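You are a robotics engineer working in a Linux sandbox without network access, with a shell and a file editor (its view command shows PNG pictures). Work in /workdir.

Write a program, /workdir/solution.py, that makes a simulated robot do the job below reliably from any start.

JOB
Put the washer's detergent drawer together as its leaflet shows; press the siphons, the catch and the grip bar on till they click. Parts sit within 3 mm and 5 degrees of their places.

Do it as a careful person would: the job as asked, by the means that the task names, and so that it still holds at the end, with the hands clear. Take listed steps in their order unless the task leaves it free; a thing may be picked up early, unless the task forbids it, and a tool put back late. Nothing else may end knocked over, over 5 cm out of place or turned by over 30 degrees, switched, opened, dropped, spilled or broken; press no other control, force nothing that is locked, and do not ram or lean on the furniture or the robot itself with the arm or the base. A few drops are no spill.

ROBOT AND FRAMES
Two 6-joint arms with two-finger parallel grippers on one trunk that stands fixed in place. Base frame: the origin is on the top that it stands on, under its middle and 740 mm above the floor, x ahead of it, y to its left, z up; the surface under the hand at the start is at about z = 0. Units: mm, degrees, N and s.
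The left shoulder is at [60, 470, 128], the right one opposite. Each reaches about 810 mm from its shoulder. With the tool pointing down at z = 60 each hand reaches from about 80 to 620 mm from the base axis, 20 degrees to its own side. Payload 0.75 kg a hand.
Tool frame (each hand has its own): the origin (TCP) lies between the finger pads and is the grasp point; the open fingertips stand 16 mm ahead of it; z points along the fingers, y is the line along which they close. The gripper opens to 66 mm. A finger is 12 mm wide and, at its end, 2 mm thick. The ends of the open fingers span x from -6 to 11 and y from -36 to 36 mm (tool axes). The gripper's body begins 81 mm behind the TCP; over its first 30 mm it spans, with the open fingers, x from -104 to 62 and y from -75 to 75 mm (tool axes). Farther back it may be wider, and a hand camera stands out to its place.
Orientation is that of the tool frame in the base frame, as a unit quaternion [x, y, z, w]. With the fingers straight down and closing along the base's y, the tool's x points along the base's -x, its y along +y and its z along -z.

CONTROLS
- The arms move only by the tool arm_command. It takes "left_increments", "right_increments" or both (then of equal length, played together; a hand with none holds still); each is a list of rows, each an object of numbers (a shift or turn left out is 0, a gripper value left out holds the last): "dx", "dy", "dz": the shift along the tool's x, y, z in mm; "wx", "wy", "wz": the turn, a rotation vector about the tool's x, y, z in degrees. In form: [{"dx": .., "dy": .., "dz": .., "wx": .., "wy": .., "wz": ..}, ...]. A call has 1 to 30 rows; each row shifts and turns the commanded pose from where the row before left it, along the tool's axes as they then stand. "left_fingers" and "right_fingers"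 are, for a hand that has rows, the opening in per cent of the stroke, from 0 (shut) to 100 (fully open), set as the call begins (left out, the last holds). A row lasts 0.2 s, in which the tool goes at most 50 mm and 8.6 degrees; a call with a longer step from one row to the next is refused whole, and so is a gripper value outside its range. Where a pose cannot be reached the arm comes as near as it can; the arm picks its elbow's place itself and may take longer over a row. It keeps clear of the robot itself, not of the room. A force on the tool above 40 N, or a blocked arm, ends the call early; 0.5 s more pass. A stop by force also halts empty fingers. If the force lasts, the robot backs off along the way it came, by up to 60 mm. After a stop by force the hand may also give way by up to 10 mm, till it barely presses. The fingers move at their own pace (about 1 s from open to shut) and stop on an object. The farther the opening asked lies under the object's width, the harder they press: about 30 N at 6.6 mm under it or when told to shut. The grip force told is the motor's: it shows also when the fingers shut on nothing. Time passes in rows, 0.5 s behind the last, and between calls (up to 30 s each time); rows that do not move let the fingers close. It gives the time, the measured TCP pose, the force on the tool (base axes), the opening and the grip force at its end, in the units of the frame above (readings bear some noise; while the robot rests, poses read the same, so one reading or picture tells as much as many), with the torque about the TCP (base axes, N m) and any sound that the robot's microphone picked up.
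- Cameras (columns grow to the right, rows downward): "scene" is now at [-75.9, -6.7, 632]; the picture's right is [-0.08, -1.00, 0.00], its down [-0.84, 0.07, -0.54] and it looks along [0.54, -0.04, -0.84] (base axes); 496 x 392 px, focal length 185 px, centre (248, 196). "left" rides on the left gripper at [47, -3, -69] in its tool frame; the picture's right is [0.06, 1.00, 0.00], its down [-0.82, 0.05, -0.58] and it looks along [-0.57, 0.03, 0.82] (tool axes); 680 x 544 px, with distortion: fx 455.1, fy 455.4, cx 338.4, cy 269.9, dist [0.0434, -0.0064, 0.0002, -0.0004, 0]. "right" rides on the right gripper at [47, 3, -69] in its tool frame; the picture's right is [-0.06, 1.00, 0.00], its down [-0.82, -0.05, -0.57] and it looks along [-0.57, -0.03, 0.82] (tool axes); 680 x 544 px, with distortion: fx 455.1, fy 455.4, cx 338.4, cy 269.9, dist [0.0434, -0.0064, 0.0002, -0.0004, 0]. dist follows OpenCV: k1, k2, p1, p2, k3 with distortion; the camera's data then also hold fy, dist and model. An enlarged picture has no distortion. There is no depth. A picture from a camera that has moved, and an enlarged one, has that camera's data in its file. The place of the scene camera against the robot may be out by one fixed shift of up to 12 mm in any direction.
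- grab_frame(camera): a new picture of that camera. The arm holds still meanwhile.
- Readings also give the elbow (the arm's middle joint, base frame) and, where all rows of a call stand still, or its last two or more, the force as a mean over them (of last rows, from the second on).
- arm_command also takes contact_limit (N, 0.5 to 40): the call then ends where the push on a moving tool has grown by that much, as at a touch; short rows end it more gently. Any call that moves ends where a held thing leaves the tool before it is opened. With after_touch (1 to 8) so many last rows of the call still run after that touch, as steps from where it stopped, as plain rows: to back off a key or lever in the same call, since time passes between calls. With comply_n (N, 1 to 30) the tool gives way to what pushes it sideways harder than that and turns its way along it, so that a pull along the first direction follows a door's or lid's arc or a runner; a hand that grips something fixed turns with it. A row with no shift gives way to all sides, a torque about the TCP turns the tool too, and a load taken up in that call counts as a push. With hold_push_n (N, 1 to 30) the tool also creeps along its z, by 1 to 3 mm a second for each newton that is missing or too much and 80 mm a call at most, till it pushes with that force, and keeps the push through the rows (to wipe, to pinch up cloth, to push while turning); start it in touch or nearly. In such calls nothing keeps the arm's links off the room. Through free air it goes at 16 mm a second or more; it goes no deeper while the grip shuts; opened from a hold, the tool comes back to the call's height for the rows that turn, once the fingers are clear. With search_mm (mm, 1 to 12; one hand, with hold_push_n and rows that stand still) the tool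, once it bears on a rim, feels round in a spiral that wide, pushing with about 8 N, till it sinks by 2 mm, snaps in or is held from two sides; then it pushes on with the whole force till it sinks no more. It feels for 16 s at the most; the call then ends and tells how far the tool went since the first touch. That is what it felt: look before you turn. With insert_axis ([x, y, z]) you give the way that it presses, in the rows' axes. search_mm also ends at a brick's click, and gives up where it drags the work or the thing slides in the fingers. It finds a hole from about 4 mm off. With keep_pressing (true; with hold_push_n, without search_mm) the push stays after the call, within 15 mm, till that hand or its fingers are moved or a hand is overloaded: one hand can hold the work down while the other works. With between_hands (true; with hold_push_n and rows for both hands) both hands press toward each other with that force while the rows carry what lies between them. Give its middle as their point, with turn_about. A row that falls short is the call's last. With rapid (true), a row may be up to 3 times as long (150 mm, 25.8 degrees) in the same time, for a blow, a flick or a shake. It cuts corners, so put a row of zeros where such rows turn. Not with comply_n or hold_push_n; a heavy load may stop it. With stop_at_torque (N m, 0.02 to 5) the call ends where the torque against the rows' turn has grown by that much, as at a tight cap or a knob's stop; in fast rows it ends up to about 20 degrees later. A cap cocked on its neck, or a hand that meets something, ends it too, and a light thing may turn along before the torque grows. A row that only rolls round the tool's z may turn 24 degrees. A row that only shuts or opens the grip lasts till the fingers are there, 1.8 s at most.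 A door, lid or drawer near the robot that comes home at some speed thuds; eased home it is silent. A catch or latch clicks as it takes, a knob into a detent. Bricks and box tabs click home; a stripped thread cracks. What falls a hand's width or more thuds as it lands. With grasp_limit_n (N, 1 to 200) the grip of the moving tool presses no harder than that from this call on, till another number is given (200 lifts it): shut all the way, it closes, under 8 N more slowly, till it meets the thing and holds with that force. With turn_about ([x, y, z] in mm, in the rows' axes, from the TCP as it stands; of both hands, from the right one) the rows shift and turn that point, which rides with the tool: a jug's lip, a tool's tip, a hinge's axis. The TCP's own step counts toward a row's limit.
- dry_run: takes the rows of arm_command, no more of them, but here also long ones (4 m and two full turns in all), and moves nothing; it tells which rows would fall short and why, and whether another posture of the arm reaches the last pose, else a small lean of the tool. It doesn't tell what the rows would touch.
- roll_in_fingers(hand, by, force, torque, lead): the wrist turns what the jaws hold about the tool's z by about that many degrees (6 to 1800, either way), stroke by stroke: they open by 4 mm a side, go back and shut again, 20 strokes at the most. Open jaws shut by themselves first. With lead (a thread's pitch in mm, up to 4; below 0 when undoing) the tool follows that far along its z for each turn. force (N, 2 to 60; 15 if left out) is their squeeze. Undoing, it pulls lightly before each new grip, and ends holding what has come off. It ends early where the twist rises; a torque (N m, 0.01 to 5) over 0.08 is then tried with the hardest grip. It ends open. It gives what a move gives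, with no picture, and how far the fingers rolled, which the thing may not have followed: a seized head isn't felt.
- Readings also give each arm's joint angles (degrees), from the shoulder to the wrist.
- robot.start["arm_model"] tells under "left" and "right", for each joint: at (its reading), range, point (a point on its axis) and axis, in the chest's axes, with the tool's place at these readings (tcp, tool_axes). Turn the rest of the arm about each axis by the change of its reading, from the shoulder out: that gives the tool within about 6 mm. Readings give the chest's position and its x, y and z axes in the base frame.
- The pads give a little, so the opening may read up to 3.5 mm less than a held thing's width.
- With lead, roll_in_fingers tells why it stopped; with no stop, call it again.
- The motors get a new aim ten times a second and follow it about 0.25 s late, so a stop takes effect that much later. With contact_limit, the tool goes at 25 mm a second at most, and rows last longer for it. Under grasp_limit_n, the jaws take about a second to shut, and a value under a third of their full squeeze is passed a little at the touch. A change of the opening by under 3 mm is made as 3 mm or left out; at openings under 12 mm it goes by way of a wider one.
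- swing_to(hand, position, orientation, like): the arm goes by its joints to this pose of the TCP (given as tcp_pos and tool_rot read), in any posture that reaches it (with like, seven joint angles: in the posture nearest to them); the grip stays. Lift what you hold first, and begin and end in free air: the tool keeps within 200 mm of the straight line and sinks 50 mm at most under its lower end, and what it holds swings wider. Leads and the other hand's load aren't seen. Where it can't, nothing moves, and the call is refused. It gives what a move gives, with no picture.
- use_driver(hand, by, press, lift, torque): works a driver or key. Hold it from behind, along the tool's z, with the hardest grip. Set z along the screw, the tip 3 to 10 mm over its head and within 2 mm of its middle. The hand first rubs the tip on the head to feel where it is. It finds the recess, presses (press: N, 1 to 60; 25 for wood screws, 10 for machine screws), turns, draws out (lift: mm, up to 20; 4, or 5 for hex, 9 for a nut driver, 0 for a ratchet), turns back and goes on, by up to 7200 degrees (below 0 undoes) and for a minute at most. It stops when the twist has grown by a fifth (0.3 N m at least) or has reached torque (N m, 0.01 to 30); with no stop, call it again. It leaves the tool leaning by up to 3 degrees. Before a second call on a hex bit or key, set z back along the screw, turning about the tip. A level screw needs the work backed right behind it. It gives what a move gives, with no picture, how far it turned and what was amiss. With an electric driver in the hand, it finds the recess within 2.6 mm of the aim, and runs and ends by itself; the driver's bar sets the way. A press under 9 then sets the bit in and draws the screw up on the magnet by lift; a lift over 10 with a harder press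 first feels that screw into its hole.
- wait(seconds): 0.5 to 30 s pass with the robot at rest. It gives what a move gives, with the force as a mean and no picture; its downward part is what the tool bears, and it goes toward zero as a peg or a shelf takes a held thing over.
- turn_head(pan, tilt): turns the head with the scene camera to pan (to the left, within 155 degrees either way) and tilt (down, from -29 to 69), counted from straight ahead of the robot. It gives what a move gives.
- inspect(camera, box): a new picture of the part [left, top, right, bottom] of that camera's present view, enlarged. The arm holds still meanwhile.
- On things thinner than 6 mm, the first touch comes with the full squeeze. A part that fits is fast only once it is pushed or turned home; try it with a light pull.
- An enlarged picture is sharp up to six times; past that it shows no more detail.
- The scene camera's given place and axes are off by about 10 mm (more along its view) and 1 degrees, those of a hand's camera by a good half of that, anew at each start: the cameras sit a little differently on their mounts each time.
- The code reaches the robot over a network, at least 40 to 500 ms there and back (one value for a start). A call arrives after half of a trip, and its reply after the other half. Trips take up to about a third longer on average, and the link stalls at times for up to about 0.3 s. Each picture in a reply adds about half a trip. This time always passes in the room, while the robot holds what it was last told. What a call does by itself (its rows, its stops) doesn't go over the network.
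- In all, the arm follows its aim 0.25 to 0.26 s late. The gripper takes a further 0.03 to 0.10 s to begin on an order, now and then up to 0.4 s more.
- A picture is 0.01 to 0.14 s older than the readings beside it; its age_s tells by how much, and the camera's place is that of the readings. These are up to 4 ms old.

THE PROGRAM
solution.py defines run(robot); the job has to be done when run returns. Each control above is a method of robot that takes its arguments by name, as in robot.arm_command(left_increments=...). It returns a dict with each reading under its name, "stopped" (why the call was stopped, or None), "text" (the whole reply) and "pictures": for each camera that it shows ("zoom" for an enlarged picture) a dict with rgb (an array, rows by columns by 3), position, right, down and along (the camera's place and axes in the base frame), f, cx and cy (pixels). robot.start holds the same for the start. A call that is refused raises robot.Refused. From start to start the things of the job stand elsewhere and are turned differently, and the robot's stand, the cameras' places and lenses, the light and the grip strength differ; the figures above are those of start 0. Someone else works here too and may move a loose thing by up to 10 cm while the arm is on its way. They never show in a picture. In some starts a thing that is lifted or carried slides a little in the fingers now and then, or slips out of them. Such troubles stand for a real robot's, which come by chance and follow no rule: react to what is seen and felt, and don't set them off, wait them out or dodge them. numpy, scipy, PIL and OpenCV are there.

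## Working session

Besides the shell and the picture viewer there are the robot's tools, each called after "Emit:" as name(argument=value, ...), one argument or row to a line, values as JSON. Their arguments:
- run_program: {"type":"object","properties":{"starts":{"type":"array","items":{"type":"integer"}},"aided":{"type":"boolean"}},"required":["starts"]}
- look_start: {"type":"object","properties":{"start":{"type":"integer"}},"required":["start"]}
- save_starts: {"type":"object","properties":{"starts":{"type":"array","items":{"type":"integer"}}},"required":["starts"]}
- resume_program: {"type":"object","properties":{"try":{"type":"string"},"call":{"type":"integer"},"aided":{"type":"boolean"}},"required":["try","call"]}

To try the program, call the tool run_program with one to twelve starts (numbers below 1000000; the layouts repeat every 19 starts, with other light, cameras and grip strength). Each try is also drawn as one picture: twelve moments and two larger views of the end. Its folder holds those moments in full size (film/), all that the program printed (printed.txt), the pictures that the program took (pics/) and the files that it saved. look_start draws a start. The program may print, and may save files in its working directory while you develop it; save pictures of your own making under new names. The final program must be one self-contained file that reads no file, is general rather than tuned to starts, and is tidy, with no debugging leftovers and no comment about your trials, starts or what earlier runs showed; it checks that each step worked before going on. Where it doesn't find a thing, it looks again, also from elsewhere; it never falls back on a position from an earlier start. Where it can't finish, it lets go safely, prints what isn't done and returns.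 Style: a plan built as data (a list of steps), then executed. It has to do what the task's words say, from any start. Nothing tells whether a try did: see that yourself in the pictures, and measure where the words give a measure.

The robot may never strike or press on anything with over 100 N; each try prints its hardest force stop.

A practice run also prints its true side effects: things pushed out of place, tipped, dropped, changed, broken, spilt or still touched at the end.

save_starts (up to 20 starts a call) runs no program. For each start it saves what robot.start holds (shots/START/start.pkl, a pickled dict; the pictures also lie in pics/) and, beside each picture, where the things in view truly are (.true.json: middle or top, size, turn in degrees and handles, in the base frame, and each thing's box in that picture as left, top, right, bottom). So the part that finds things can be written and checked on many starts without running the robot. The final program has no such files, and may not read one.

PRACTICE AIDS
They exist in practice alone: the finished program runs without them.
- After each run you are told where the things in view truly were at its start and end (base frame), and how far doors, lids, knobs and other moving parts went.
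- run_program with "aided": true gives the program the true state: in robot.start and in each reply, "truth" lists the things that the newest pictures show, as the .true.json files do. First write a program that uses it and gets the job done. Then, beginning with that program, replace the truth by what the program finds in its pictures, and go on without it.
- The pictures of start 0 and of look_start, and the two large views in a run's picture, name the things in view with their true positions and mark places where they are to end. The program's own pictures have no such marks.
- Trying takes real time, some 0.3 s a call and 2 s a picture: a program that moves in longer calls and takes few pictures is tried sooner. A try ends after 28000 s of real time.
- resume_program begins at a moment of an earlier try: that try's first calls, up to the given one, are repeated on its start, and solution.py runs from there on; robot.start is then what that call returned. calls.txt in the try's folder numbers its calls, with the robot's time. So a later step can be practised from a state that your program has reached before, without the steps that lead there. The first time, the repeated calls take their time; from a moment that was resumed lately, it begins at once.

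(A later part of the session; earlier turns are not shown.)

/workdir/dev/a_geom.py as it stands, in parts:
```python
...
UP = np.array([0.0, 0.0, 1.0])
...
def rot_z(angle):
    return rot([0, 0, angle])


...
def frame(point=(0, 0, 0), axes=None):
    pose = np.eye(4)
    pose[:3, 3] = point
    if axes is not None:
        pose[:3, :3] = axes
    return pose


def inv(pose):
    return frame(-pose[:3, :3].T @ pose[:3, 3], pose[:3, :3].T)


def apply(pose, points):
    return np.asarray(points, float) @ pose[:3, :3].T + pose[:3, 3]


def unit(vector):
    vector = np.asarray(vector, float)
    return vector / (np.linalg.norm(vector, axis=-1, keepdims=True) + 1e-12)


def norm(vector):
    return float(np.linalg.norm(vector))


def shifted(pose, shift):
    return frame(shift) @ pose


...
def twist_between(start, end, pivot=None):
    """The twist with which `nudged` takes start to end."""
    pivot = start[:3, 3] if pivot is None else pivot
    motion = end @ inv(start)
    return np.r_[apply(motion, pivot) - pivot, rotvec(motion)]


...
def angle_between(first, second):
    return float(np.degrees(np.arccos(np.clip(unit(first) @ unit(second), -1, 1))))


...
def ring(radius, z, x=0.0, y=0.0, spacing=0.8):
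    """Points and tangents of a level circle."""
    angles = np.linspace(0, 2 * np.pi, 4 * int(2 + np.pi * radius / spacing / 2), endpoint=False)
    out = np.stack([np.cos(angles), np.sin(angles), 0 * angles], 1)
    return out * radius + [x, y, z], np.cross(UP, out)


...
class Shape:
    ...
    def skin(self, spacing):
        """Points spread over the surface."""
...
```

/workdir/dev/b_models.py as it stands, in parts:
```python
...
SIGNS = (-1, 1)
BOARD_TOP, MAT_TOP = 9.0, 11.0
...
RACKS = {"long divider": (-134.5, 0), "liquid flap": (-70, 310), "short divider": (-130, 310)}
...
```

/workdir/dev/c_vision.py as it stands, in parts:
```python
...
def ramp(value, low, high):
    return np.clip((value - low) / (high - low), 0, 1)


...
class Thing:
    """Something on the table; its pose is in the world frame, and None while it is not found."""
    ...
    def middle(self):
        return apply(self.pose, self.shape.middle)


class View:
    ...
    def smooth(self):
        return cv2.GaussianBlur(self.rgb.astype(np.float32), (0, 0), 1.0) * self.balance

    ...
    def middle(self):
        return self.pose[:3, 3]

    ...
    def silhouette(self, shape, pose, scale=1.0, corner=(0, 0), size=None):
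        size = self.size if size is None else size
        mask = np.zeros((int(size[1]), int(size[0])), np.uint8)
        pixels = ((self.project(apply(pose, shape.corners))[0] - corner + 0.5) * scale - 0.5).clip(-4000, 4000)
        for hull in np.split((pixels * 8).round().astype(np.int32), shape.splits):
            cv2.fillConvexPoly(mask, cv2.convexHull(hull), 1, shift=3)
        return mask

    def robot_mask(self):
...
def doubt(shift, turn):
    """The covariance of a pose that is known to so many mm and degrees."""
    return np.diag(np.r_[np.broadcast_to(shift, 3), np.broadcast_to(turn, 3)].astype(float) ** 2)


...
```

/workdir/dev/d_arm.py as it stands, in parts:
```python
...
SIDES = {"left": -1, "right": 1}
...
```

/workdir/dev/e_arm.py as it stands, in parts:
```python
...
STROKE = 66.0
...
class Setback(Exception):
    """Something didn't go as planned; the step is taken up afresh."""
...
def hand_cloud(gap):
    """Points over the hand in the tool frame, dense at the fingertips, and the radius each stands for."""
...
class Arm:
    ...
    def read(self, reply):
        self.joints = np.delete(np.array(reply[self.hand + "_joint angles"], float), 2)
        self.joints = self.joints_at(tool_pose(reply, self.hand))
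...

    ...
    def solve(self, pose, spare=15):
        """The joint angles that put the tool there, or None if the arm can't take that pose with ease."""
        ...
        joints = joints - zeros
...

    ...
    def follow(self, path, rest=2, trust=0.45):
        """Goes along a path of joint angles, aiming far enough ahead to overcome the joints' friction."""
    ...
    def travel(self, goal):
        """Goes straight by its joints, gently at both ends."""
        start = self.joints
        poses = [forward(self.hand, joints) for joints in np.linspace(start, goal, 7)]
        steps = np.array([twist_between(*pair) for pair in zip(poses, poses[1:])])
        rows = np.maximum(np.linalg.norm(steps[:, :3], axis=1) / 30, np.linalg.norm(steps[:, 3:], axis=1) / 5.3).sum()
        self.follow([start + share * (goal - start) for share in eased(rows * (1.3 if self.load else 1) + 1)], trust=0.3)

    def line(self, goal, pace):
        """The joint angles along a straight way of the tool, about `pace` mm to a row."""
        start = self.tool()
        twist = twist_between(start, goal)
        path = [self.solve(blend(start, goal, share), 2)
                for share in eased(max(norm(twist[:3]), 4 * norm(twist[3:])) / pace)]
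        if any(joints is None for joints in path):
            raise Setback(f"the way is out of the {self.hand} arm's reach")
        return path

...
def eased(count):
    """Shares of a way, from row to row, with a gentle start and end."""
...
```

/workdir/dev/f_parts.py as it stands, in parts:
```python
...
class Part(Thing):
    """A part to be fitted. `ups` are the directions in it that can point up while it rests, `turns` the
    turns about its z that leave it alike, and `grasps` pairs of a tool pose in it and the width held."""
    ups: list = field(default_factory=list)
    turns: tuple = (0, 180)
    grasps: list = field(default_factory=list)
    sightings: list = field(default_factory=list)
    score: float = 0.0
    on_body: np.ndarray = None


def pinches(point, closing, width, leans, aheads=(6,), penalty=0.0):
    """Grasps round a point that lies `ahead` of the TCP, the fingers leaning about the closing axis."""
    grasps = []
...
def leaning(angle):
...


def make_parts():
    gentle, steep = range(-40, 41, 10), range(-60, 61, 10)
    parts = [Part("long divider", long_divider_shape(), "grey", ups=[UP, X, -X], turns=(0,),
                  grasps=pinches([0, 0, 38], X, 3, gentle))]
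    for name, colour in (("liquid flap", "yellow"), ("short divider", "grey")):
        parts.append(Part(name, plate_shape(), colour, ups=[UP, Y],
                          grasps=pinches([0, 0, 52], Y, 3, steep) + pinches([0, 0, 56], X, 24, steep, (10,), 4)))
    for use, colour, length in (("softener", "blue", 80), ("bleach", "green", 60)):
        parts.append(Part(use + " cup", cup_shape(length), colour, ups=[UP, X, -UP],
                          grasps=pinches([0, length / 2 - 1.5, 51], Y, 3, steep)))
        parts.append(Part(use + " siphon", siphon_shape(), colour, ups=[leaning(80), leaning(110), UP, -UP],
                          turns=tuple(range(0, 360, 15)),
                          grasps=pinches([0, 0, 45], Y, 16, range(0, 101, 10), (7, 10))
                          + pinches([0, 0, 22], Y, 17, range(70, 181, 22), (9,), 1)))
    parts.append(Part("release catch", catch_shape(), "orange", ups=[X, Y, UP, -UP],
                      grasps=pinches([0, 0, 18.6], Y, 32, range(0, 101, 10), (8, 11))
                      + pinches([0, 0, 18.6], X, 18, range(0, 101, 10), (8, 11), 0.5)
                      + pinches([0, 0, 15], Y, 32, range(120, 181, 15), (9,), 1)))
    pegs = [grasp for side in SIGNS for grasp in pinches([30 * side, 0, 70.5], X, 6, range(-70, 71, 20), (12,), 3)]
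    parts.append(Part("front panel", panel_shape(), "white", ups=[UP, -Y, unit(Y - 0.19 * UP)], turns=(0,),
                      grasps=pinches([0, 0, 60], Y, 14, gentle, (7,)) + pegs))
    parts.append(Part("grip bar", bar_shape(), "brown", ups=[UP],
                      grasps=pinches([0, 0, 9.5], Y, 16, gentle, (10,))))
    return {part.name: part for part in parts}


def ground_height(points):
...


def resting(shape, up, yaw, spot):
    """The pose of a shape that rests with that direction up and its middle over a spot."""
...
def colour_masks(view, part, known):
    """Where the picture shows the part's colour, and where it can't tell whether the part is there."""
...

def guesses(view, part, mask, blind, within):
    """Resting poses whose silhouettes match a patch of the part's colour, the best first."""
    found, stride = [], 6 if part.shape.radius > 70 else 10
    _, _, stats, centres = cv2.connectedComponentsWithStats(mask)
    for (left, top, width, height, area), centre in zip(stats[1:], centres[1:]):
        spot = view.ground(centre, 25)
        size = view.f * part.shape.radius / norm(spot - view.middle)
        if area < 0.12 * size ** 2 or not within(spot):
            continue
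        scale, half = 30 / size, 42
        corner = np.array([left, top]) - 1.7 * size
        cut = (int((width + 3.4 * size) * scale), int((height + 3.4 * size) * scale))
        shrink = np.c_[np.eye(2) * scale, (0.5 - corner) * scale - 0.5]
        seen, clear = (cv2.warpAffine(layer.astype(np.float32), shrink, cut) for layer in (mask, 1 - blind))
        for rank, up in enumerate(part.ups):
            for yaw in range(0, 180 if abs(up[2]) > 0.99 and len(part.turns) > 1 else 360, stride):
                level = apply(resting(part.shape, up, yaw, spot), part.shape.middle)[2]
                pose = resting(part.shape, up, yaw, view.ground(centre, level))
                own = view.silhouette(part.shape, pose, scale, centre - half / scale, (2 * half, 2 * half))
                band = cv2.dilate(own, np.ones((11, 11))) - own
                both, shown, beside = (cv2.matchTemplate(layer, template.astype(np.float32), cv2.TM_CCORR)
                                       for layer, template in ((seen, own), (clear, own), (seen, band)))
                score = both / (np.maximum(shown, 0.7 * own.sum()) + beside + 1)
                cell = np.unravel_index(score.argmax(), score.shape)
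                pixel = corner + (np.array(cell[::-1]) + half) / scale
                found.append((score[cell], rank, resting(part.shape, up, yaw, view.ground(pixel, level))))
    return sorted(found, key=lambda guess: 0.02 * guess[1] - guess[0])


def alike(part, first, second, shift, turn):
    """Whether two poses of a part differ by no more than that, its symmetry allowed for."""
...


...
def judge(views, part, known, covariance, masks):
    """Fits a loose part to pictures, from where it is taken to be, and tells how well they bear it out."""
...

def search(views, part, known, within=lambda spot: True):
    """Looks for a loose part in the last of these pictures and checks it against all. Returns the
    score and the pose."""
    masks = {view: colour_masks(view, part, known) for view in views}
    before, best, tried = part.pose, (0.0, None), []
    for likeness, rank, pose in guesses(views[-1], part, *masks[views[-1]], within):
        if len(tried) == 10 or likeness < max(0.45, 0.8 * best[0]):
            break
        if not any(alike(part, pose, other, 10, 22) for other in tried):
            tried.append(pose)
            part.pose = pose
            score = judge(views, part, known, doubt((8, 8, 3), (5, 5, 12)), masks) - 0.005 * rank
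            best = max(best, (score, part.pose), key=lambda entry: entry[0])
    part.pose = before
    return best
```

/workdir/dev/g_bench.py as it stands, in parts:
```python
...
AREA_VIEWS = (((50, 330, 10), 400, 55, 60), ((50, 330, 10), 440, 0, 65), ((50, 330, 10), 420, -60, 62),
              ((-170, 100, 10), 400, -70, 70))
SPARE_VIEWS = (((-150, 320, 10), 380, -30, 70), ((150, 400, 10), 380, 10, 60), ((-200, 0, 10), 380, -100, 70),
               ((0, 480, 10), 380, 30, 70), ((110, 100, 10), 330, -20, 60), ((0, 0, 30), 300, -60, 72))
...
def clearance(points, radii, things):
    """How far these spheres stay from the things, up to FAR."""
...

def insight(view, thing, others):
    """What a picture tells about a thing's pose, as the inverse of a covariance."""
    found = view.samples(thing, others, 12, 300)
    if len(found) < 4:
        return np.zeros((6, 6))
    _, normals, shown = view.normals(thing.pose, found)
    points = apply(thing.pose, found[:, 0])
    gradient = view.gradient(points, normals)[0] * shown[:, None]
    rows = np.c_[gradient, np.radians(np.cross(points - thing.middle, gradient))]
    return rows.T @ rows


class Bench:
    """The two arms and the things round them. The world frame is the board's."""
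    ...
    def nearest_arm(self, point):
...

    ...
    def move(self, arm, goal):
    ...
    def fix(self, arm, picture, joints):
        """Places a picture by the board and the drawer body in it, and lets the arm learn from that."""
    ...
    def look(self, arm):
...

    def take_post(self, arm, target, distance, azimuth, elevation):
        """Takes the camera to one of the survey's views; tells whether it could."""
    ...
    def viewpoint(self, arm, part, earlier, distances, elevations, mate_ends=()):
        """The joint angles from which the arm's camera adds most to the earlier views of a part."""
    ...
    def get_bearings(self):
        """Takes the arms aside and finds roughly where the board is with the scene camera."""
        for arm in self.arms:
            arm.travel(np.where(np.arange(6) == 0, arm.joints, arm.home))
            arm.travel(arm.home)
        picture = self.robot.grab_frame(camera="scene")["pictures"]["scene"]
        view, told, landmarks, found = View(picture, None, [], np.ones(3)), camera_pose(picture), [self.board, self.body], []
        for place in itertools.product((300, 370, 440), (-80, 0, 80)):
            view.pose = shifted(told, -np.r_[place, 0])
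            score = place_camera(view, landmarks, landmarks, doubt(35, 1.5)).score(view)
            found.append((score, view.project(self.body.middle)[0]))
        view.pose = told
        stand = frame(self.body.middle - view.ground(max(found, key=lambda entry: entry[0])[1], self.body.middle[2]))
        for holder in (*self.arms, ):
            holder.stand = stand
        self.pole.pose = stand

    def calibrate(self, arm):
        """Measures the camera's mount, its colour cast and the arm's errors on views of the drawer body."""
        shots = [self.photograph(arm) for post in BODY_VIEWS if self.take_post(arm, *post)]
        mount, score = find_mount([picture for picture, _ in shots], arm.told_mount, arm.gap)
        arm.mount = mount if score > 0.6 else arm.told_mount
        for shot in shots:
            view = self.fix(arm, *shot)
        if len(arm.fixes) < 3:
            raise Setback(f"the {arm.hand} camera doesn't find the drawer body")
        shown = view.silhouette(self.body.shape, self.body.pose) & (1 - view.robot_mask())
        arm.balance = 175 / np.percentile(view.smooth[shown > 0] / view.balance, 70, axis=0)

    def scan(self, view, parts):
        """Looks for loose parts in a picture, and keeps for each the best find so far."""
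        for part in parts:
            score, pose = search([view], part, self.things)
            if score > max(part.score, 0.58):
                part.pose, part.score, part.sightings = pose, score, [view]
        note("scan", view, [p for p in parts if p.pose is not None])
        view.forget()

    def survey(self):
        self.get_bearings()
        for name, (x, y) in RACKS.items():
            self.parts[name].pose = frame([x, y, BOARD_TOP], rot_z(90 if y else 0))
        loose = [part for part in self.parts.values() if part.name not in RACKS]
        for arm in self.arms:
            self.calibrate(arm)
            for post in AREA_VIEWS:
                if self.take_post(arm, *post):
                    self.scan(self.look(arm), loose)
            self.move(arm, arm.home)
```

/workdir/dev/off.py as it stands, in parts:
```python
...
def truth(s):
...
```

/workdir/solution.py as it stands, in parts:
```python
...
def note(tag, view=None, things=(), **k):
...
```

View /tmp/m.png

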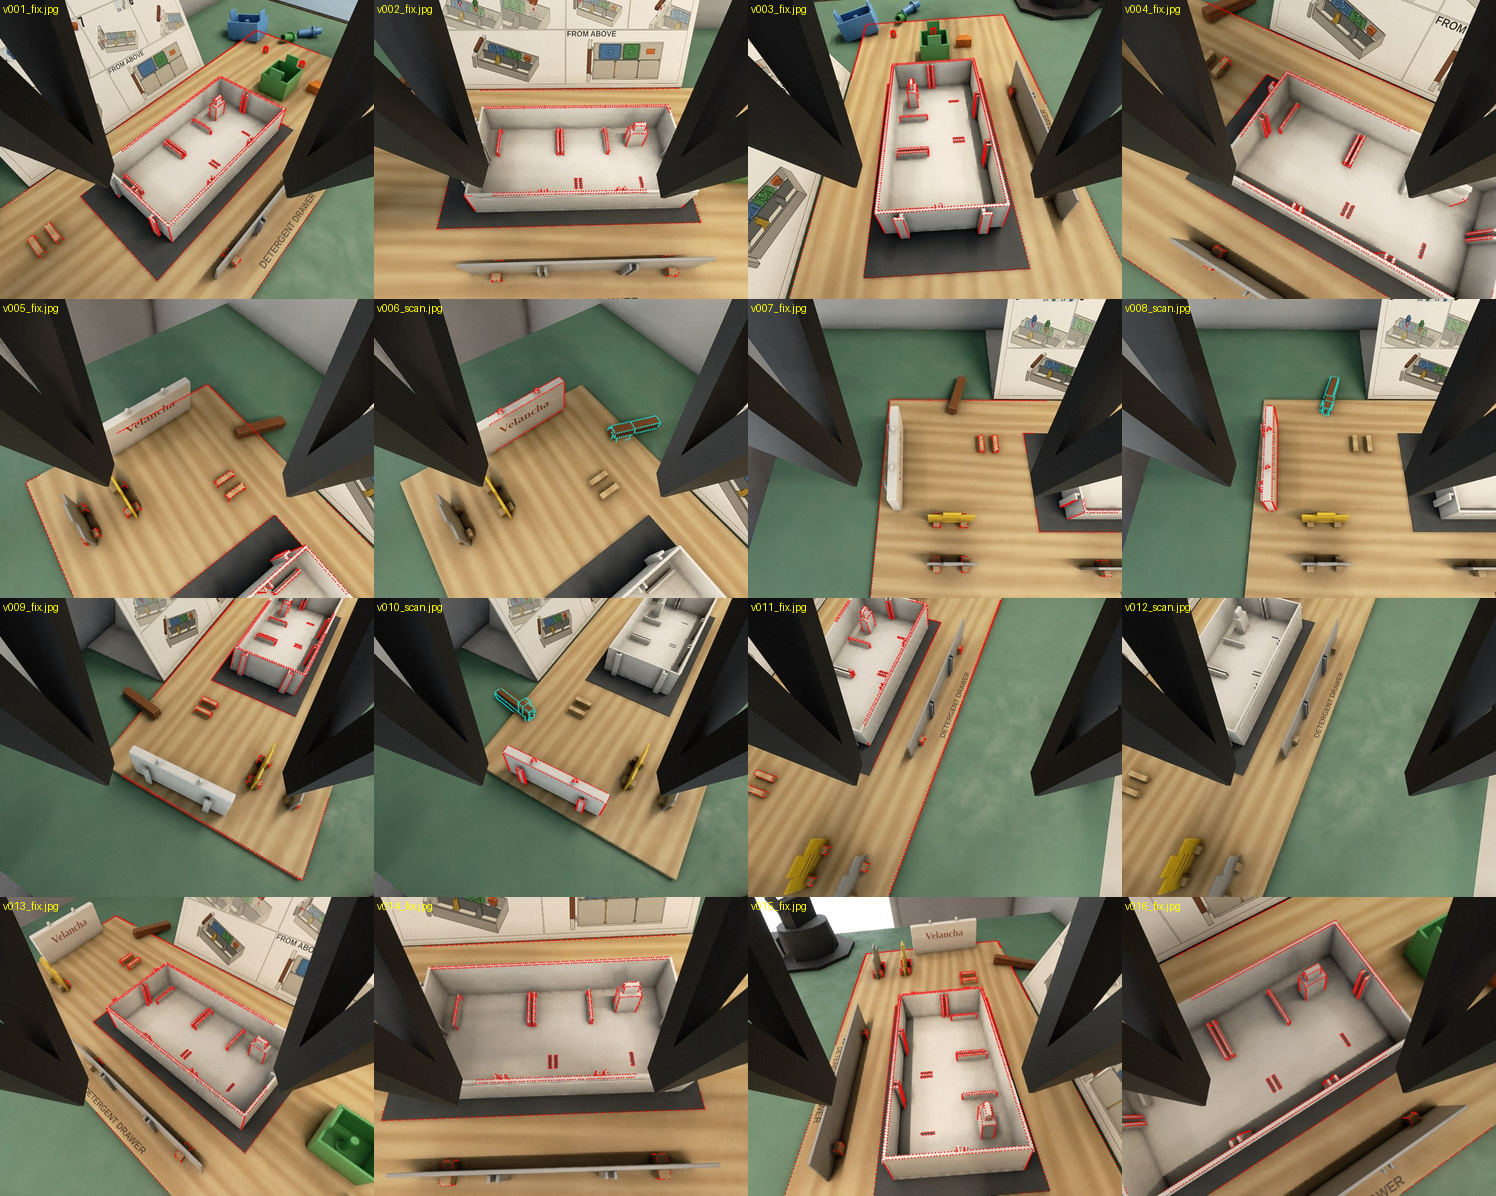

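```bash
cd /workdir; python3 - <<'E'
s=open('/workdir/dev/g_bench.py').read()
s=s.replace('''        for shot in shots:
            view = self.fix(arm, *shot)
        if len(arm.fixes) < 3:
            raise Setback(f"the {arm.hand} camera doesn't find the drawer body")
        shown = view.silhouette(self.body.shape, self.body.pose) & (1 - view.robot_mask())
        arm.balance = 175 / np.percentile(view.smooth[shown > 0] / view.balance, 70, axis=0)
''','''        for picture, joints in shots:
            self.whiten(arm, self.view(arm, joints, picture))
            self.whiten(arm, self.fix(arm, picture, joints))
        if len(arm.fixes) < 3:
            raise Setback(f"the {arm.hand} camera doesn't find the drawer body")

    def whiten(self, arm, view):
        """Sets the camera's white balance by the drawer body."""
        shown = view.silhouette(self.body.shape, self.body.pose) & (1 - view.robot_mask())
        pixels = view.smooth[shown > 0] / view.balance
        pixels = pixels[pixels[:, 2] > np.median(pixels[:, 2])]
        arm.balance = 175 / np.percentile(pixels, 40, axis=0)
''')
s=s.replace("for holder in (*self.arms, ):\n            holder.stand = stand","for arm in self.arms:\n            arm.stand = stand")
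s=s.replace('''            if score > max(part.score, 0.58):
                part.pose, part.score, part.sightings = pose, score, [view]
''','''            rivals = [other for other in self.parts.values() if other is not part and other.pose is not None
                      and pose is not None and intersect(part, pose, other)]
            if score > max(part.score, 0.58, *(other.score for other in rivals)):
                part.pose, part.score, part.sightings = pose, score, [view]
                for other in rivals:
                    other.lose()
''')
s=s.replace('''def insight(''','''def intersect(part, pose, other):
    """Whether a part in this pose would take up much the same space as another."""
    return np.mean(other.shape.bounds.distance(apply(inv(other.pose) @ pose, part.shape.skin(10))) < 0) > 0.25


def insight(''')
s=s.replace('''            self.parts[name].pose = frame([x, y, BOARD_TOP], rot_z(90 if y else 0))
''','''            self.parts[name].pose, self.parts[name].score = frame([x, y, BOARD_TOP], rot_z(90 if y else 0)), 0.7
''')
s+='''
    def hunt(self, part, near):
        """Goes through the survey's views and further ones, those next to a spot first, till the part is found."""
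        posts = [(arm, post) for arm in self.arms for post in AREA_VIEWS + SPARE_VIEWS]
        posts.sort(key=lambda entry: norm(np.multiply(entry[1][0], [1, -SIDES[entry[0].hand], 1]) - near))
        for arm, post in posts:
            if part.score < 0.68 and self.take_post(arm, *post):
                self.scan(self.look(arm), [part])
        if part.pose is None:
            raise Setback(f"the {part.name} is nowhere to be seen")

    def locate(self, part):
        """Looks at a loose part from close by till two views agree on its pose."""
        views, near = [], np.zeros(3)
        for _ in range(7):
            if part.pose is None:
                self.hunt(part, near)
            near, arm = part.middle, self.nearest_arm(part.middle)
            distance = max(190, 2.4 * part.shape.radius)
            joints = self.viewpoint(arm, part, views, (distance, distance + 70), (42, 56, 70))
            if joints is None:
                break
            self.move(arm, joints)
            views.append(self.look(arm))
            score, pose = search(views, part, self.things, True)
            if score < 0.62 and len(views) > 1:
                views = views[-1:]
                score, pose = search(views, part, self.things, True)
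            if pose is not None:
                moved, part.pose = twist_between(part.pose, pose, part.middle), pose
                note("locate", views[-1], [part], score=score, moved=moved, at=part.middle, tilt=angle_between(pose[:3, 2], UP))
            if score < 0.58:
                views = []
                part.lose()
                continue
            part.pose, part.score, part.sightings = pose, score, views
            if len(views) > 1 and score > 0.66 or len(views) > 2:
                return
        raise Setback(f"the {part.name} can't be made out")
'''
open('/workdir/dev/g_bench.py','w').write(s)

s=open('/workdir/dev/f_parts.py').read()
s=s.replace('''    on_body: np.ndarray = None
''','''    on_body: np.ndarray = None

    def lose(self):
        self.pose, self.score, self.sightings = None, 0.0, []
''')
i=s.index('def search(')
s=s[:i]+'''def search(views, part, known, expected=False):
    """Looks for a loose part in the last of these pictures, and where it is expected, and checks each
    find against all of them. Returns the best score and pose."""
    masks = {view: colour_masks(view, part, known) for view in views}
    before, best, tried = part.pose, (0.0, None), []
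    for likeness, rank, pose in [(1, 0, before)] * expected + guesses(views[-1], part, *masks[views[-1]]):
        if len(tried) == 10 or likeness < max(0.45, 0.8 * best[0]):
            break
        if not any(alike(part, pose, other, 6, 22) for other in tried):
            tried.append(pose)
            part.pose = pose
            score = judge(views, part, known, doubt((8, 8, 3), (5, 5, 12)), masks) - 0.005 * rank
            best = max(best, (score, part.pose), key=lambda entry: entry[0])
    part.pose = before
    return best
'''
s=s.replace("def guesses(view, part, mask, blind, within):","def guesses(view, part, mask, blind):").replace(" or not within(spot):",":")
s=s.replace('''    """A part to be fitted. `ups` are the directions in it that can point up while it rests, `turns` the
    turns about its z that leave it alike, and `grasps` pairs of a tool pose in it and the width held."""
    ups: list = field(default_factory=list)
''','''    """A part to be fitted. `ups` are the directions in it that can point up while it rests, `stands` those
    with which it may be set down, `turns` the turns about its z that leave it alike, and `grasps` the
    ways to hold it: the tool's pose in it, the width held and a penalty."""
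    ups: list = field(default_factory=list)
    stands: list = field(default_factory=list)
''')
s=s.replace('ups=[UP, X, -UP],','ups=[UP, X, -UP], stands=[UP, X],')
s=s.replace('''                          turns=tuple(range(0, 360, 15)),''','''                          stands=[leaning(80)], turns=tuple(range(0, 360, 15)),''')
s=s.replace('ups=[X, Y, UP, -UP],','ups=[X, Y, UP, -UP], stands=[X, Y, UP],')
s=s.replace('''unit(Y - 0.19 * UP)], turns=(0,),
                      grasps''','''unit(Y - 0.19 * UP)],
                      stands=[UP, -Y], turns=(0,), grasps''')
s=s.replace('"brown", ups=[UP],','"brown", ups=[UP], stands=[UP],')
s=s.replace('X, 6, range(-70, 71, 20), (12,), 3)','X, 6, range(-90, 91, 15), (13,), 3)')
open('/workdir/dev/f_parts.py','w').write(s)

s=open('/workdir/dev/e_arm.py').read()
a=s.index("        self.follow([start + share * (goal - start) for share in eased(rows"); b=s.index("    def line(")
s=s[:a]+'''        rows *= 1.3 if self.load else 1.0
        stops = np.linspace(start, goal, 2 + int(rows / 26))
        for first, last in zip(stops, stops[1:]):
            self.follow([first + share * (last - first) for share in eased(rows / (len(stops) - 1) + 1)], trust=0.3)

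'''+s[b:]
open('/workdir/dev/e_arm.py','w').write(s)
E
cat > dev/h_grasp.py <<'E'


# ---------------------------------------------------------------- choosing grasps

STANDOFF, LIFT = 60.0, 45.0
SPOTS = [(x, side * y) for x in (-130, -60, 10, 80) for y in (210, 280, 350) for side in SIGNS]
SPOTS += [(-240, y) for y in range(-200, 201, 100)] + [(-130, 0)]


@dataclass
class Access:
    """How an arm takes or leaves a part: the part's pose, the tool's pose in it and the fingers' opening."""
    arm: Arm
    pose: np.ndarray
    grasp: np.ndarray
    width: float
    opening: float
    cost: float

    @property
    def tool(self):
        return self.pose @ self.grasp


def backed(tool, distance):
    return tool @ frame([0, 0, -distance])


def strain(arm, tool):
    """How awkward a pose is for the arm, or None if it can't take it."""
    joints = arm.solve(tool, 20) if tool[2, 2] < -0.45 else None
    if joints is None:
        return None
    return float(2 * (1 + tool[2, 2]) + ramp(joints[2], 55, 35) + ramp(joints[4], 35, 14)
                 + ramp(abs(joints[5]), 130, 170) + ramp(abs(joints[3]), 60, 120))


class Planner:
    """Finds a grasp that takes a part to its seat, or the first of a few with stops to regrasp between."""

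    def __init__(self, bench, part):
        self.bench, self.part, self.known = bench, part, {}
        self.others = [thing for thing in bench.things if thing is not part] + [bench.table, bench.pole]
        self.holds = [(arm, index) for arm in bench.arms for index, (grasp, width, _) in enumerate(part.grasps)
                      if self.room(grasp, width + 1.5, [Thing("", part.shape, pose=np.eye(4))]) > -1.0]

    @staticmethod
    def room(tool, gap, things):
        points, radii = hand_cloud(round(gap))
        return clearance(apply(tool, points), radii, things)

    def access(self, pose, hold, rise=LIFT):
        """The best way to use a hold on the part in that pose, or None."""
        key = pose.tobytes(), hold
        if key not in self.known:
            arm, (grasp, width, penalty) = hold[0], self.part.grasps[hold[1]]
            twins = [pose @ frame(axes=rot_z(turn)) for turn in self.part.turns]
            strains = [(strain(arm, twin @ grasp), twin) for twin in twins]
            strains = sorted((entry for entry in strains if entry[0] is not None), key=lambda entry: entry[0])
            found = (self.fits(Access(arm, twin, grasp, width, 0, cost + penalty), rise) for cost, twin in strains[:6])
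            self.known[key] = min(itertools.islice(filter(None, found), 2), key=lambda way: way.cost, default=None)
        return self.known[key]

    def fits(self, way, rise):
        """Completes an access with the widest opening that has room, or returns None."""
        tool, things = way.tool, self.others + [Thing("", self.part.shape, pose=way.pose)]
        if any(way.arm.solve(pose, 10) is None for pose in (backed(tool, STANDOFF), shifted(tool, rise * UP))):
            return None
        for wider in (22, 14, 9):
            way.opening = min(max(way.width + wider, 13), STROKE)
            room = min(self.room(backed(tool, back), way.opening, things) for back in (0, 12, 30))
            if room > min(2.5, wider / 8):
                spare = min(self.room(backed(tool, STANDOFF), STROKE, things),
                            self.room(shifted(tool, 20 * UP), way.width, self.others))
                way.cost += (22 - wider) / 8 + 2 * ramp(room, 4, 1) + 2 * ramp(spare, 10, 3)
                return way if spare > 3 else None
        return None

    def stops(self, seat):
        """Poses in which the part could be set down, on free and level spots."""
        part, reach = self.part, self.part.shape.radius + 20
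        things = [thing for thing in self.others if thing.name not in ("board", "table")]
        spots = []
        for spot in np.array(SPOTS, float):
            disc = np.r_[ring(reach, 0)[0][::8], ring(reach / 2, 0)[0][::8], [[0, 0, 0]]] + np.r_[spot, 0]
            disc[:, 2] = ground_height(disc * [1, 1, 0] * 0.7 + np.r_[spot, 0] * 0.3) + 8
            if np.ptp(disc[:, 2]) == 0 and clearance(disc, np.zeros(len(disc)), things + [self.bench.board]) > 5.5:
                spots.append(spot)
        spots.sort(key=lambda spot: norm(spot - part.middle[:2]) + norm(spot - seat[:2, 3]))
        spots = spots[:3] + sorted(spots[3:], key=lambda spot: abs(spot[1]))[:1]
        return [resting(part.shape, up, yaw, spot) for spot in spots for up in part.stands
                for yaw in range(0, 180 if up[2] > 0.99 and len(part.turns) > 1 else 360, 30)]

    def plan(self, seat, rise):
        """Returns the access to take the part by, the one to leave it by, and whether that is at its seat."""
        here = {hold: way for hold in self.holds if (way := self.access(self.part.pose, hold))}
        ahead = {hold: (way.cost, way) for hold in self.holds if (way := self.access(seat, hold, rise))}
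        for level in range(3):
            if not here or here.keys() & ahead.keys():
                break
            exits = [(min((way.cost + cost for hold, (cost, _) in ahead.items() if (way := self.access(stop, hold))),
                          default=np.inf), stop) for stop in self.stops(seat)]
            exits = sorted((entry for entry in exits if entry[0] < np.inf), key=lambda entry: entry[0])[:25]
            for holds in (here, self.holds):
                entries = {hold: min(((way.cost + cost, way) for cost, stop in exits if (way := self.access(stop, hold))),
                                     key=lambda entry: entry[0], default=None) for hold in holds}
                ahead = {hold: entry for hold, entry in entries.items() if entry}
                if ahead:
                    break
        if not here.keys() & ahead.keys():
            raise Setback(f"no grasp takes the {self.part.name} to its place")
        hold = min(here.keys() & ahead.keys(), key=lambda hold: here[hold].cost + ahead[hold][0])
        return here[hold], ahead[hold][1], level == 0
E
cat > /tmp/plan.py <<'E'
import os; os.environ['OPENBLAS_NUM_THREADS']='1'
exec(open('/workdir/dev/off.py').read()); cv2.setNumThreads(1)
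class R: pass
SE={'long divider':(None,(5,0,4),48),'liquid flap':(None,(-29.7,45,4),48),'short divider':(None,(-29.7,-45,4),48),'softener cup':(None,(34.8,68,4),48),'bleach cup':(None,(34.8,-12,4),48),
'softener siphon':('softener cup',(0,0,6),54),'bleach siphon':('bleach cup',(0,0,6),54),'release catch':(None,(35,-85,36),16),'front panel':(None,(0,144.5,0),52),'grip bar':('front panel',(0,0,66),8)}
def posed(p,t,W):
    c=np.array(t['centre'])-W; yaw,tilt=t['yaw'],t['tilt']; n=p.name
    return c,yaw,tilt
for s in eval(sys.argv[1]):
    r=R(); r.start=pickle.load(open(f'/workdir/shots/{s}/start.pkl','rb')); b=Bench(r); T=truth(s); c=T['detergent drawer board']['centre']; W=np.array([c[0]+10,c[1]-10,0])
    for a in b.arms: a.stand=frame(-W); a.joints=a.home
    b.pole.pose=frame(-W); rng=np.random.default_rng(s+int(sys.argv[2]))
    for n,p in b.parts.items():
        if n in RACKS: x,y=RACKS[n]; p.pose=frame([x,y,9],rot_z(90 if y else 0)); continue
        if n not in T: T[n]=truth(0)[n]
        t=T[n]; c=np.array(t['centre'])-W
        if 'siphon' in n: up,yaw=leaning(110 if t['tilt']>100 else 80),rng.uniform(0,360)
        elif 'catch' in n: up,yaw=(-UP if t['tilt']>150 else X),rng.uniform(0,360)
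        elif 'panel' in n and t['tilt']>50: up,yaw=p.ups[1 if t['tilt']<95 else 2],rng.uniform(0,360)
        else: up,yaw=UP,t['yaw']+90
        p.pose=resting(p.shape,up,yaw,c)
    out=[]
    for n,(h,seat,entry) in SE.items():
        p=b.parts[n]; S=(b.parts[h] if h else b.body).pose@frame(seat); t0=time.time(); o=''
        for k in range(4):
            try: take,leave,final=Planner(b,p).plan(S,entry+35)
            except Setback as e: o+=' FAIL'; break
            o+=' %s%d/%d(%.0f,%.0f)'%(take.arm.hand[0],angle_between(take.tool[:3,2],-UP),angle_between(leave.tool[:3,2],-UP),take.cost,leave.cost); p.pose=leave.pose
            if final: break
        p.pose=S; out.append(n[:2]+n.split()[-1][:2]+o+(' %.0fs'%(time.time()-t0) if time.time()-t0>2 else ''))
    print(s,' | '.join(out),flush=True)
E
python3 /tmp/plan.py "range(0,19,2)" 0 > /tmp/p0.txt & python3 /tmp/plan.py "range(1,19,2)" 0 > /tmp/p1.txt; wait; cat /tmp/p0.txt /tmp/p1.txt
```

```text
Still running in the background as job /tmp/bash_jobs.1000/da4aafbd142a (pid 3691).
```

```bash
cat /tmp/p0.txt /tmp/p1.txt; cat /tmp/bash_jobs.1000/da4aafbd142a/{stderr,rc} 2>/dev/null; ps aux | grep plan.py | head; ls /workdir/dev
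```

```text
0 lodi r10/10(0,0) | lifl l0/0(0,0) 5s | shdi l30/30(0,0) 4s | socu r40/40(0,1) | blcu r10/10(0,0) | sosi r40/40(1,1) 7s | blsi r40/40(1,1) 11s | reca r50/40(3,1) 3s | frpa FAIL 2s | grba l10/10(1,0)
2 lodi l10/10(0,0) | lifl l0/0(0,0) 4s | shdi l30/30(0,0) 3s | socu r40/40(0,0) | blcu r10/10(0,0) | sosi r40/40(1,1) 8s | blsi r40/40(1,1) 8s | reca l10/10(1,1) r50/40(2,1) 48s | frpa FAIL | grba l10/10(1,0)
4 lodi l10/10(0,0) | lifl l0/0(0,0) 4s | shdi l30/30(0,0) 3s | socu r40/40(0,0) | blcu r10/10(0,0) | sosi r41/40(3,1) 10s | blsi r10/10(0,0) r40/40(1,1) 67s | reca FAIL 113s | frpa FAIL | grba l10/10(1,0)
6 lodi l10/10(0,0) | lifl l0/0(0,0) 4s | shdi l30/30(0,0) 4s | socu r40/40(0,0) | blcu r10/10(0,0) | sosi r30/50(1,3) 7s | blsi r41/40(2,1) 9s | reca FAIL 2s | frpa FAIL | grba l10/10(1,0)
8 lodi l10/10(0,0) | lifl l0/0(0,0) 4s | shdi l20/20(0,0) 4s | socu r20/20(0,0) | blcu r0/0(0,0) 2s | sosi r30/50(0,1) 15s | blsi r14/34(1,2) r40/40(1,1) 87s | reca r50/40(2,1) 3s | frpa FAIL | grba l10/10(1,0)
10 lodi r10/10(0,0) | lifl l0/0(0,0) 3s | shdi l30/30(0,0) 4s | socu r40/40(0,0) | blcu r10/10(0,0) | sosi r40/40(1,1) 8s | blsi r40/40(1,1) 9s | reca FAIL 3s | frpa FAIL | grba l10/10(1,0)
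12 lodi l10/10(0,0) | lifl l0/0(0,0) 4s | shdi l30/30(0,0) 4s | socu r40/40(0,0) | blcu r10/10(0,0) | sosi r40/40(1,1) 8s | blsi r40/40(1,1) 9s | reca FAIL | frpa FAIL | grba l10/10(1,0)
14 lodi l10/10(0,0) | lifl l0/0(0,0) 3s | shdi l30/30(0,0) 3s | socu r40/40(0,0) | blcu r10/10(0,0) | sosi r40/40(1,1) 8s | blsi r40/40(1,1) 8s | reca r10/10(1,1) r50/40(2,1) 51s | frpa FAIL | grba l10/10(1,0)
16 lodi r0/0(0,0) | lifl l20/20(0,0) 4s | shdi l60/60(2,2) 3s | socu r20/20(0,0) | blcu r0/0(0,0) 2s | sosi r32/50(1,1) 7s | blsi r32/50(1,2) 7s | reca r50/40(4,1) | frpa FAIL | grba l10/10(1,0)
18 lodi r10/10(0,0) | lifl l0/0(0,0) 3s | shdi l30/30(0,0) 3s | socu r40/40(0,0) | blcu r10/10(0,0) | sosi r41/40(1,1) 7s | blsi r32/50(1,2) 10s | reca r50/40(3,1) 2s | frpa FAIL | grba l10/10(1,0)
1 lodi l10/10(0,0) | lifl l0/0(0,0) 5s | shdi l30/30(0,0) 4s | socu r40/40(0,0) | blcu r10/10(0,0) | sosi r30/50(1,3) 6s | blsi r14/34(1,2) r40/40(1,1) 83s | reca r50/40(4,1) 4s | frpa FAIL | grba FAIL
3 lodi r0/0(0,0) | lifl l10/10(0,0) 4s | shdi l60/60(2,2) 4s | socu r20/20(0,0) | blcu r0/0(0,0) | sosi r20/10(1,0) r40/40(0,0) 118s | blsi r40/40(1,1) 9s | reca FAIL | frpa FAIL | grba l10/10(1,0)
5 lodi l10/10(0,0) | lifl l0/0(0,0) 3s | shdi l30/30(0,0) 3s | socu r40/40(0,0) | blcu r10/10(0,0) | sosi r40/40(1,1) 8s | blsi r41/40(1,1) 9s | reca r50/40(3,1) 2s | frpa FAIL | grba l10/10(1,0)
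7 lodi l10/10(0,0) | lifl l0/0(0,0) 4s | shdi l20/20(0,0) 4s | socu r20/20(0,0) | blcu r0/0(0,0) | sosi r23/12(1,1) r30/50(0,1) 102s | blsi r40/40(1,1) 12s | reca r50/40(3,1) 2s | frpa FAIL | grba l10/10(1,0)
9 lodi r10/10(0,0) | lifl l0/0(0,0) 5s | shdi l30/30(0,0) 4s | socu r40/40(0,0) | blcu r10/10(0,0) | sosi r40/40(1,1) 9s | blsi r40/40(1,1) 11s | reca r10/10(1,1) r50/40(2,1) 89s | frpa FAIL | grba l10/10(1,0)
11 lodi l10/10(0,0) | lifl l0/0(0,0) 3s | shdi l30/30(0,0) 4s | socu r40/40(0,0) | blcu r10/10(0,0) | sosi r40/40(1,1) 8s | blsi r0/0(0,0) r40/40(1,1) 86s | reca r40/50(4,1) | frpa FAIL | grba l10/10(1,0)
13 lodi l10/10(0,0) | lifl l0/0(0,0) 3s | shdi l30/30(0,0) 3s | socu r40/40(1,0) | blcu r10/10(0,0) | sosi r41/40(1,1) 9s | blsi r40/40(1,1) 8s | reca l10/10(1,1) r50/40(2,1) 37s | frpa FAIL | grba l10/10(1,0)
15 lodi l10/10(0,0) | lifl l0/0(0,0) 3s | shdi l30/30(0,0) 3s | socu r40/40(1,0) | blcu r10/10(0,0) | sosi r40/40(1,2) 6s | blsi r23/12(1,1) r40/40(1,1) 68s | reca r0/0(2,1) r50/40(2,1) 45s | frpa FAIL | grba l10/10(1,0)
17 lodi l10/10(0,0) | lifl l0/0(0,0) 3s | shdi l30/30(0,0) 3s | socu r40/40(1,0) | blcu r10/10(0,0) | sosi r40/40(1,1) 7s | blsi r40/40(1,1) 8s | reca r40/50(4,1) | frpa FAIL | grba l10/10(1,0)
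0
agent     3719  0.0  0.0   4320  2644 ?        S    11:45   0:00 grep plan.py
a_geom.py
b_models.py
base0.py
bundle.py
c_vision.py
d_arm.py
devtail.txt
e_arm.py
f_parts.py
g_bench.py
h_grasp.py
k0.py
loc9.pkl
loc9.py
loc9b.py
measure.py
mk.sh
mont.py
off.py
t_servo.txt
v0.py
```

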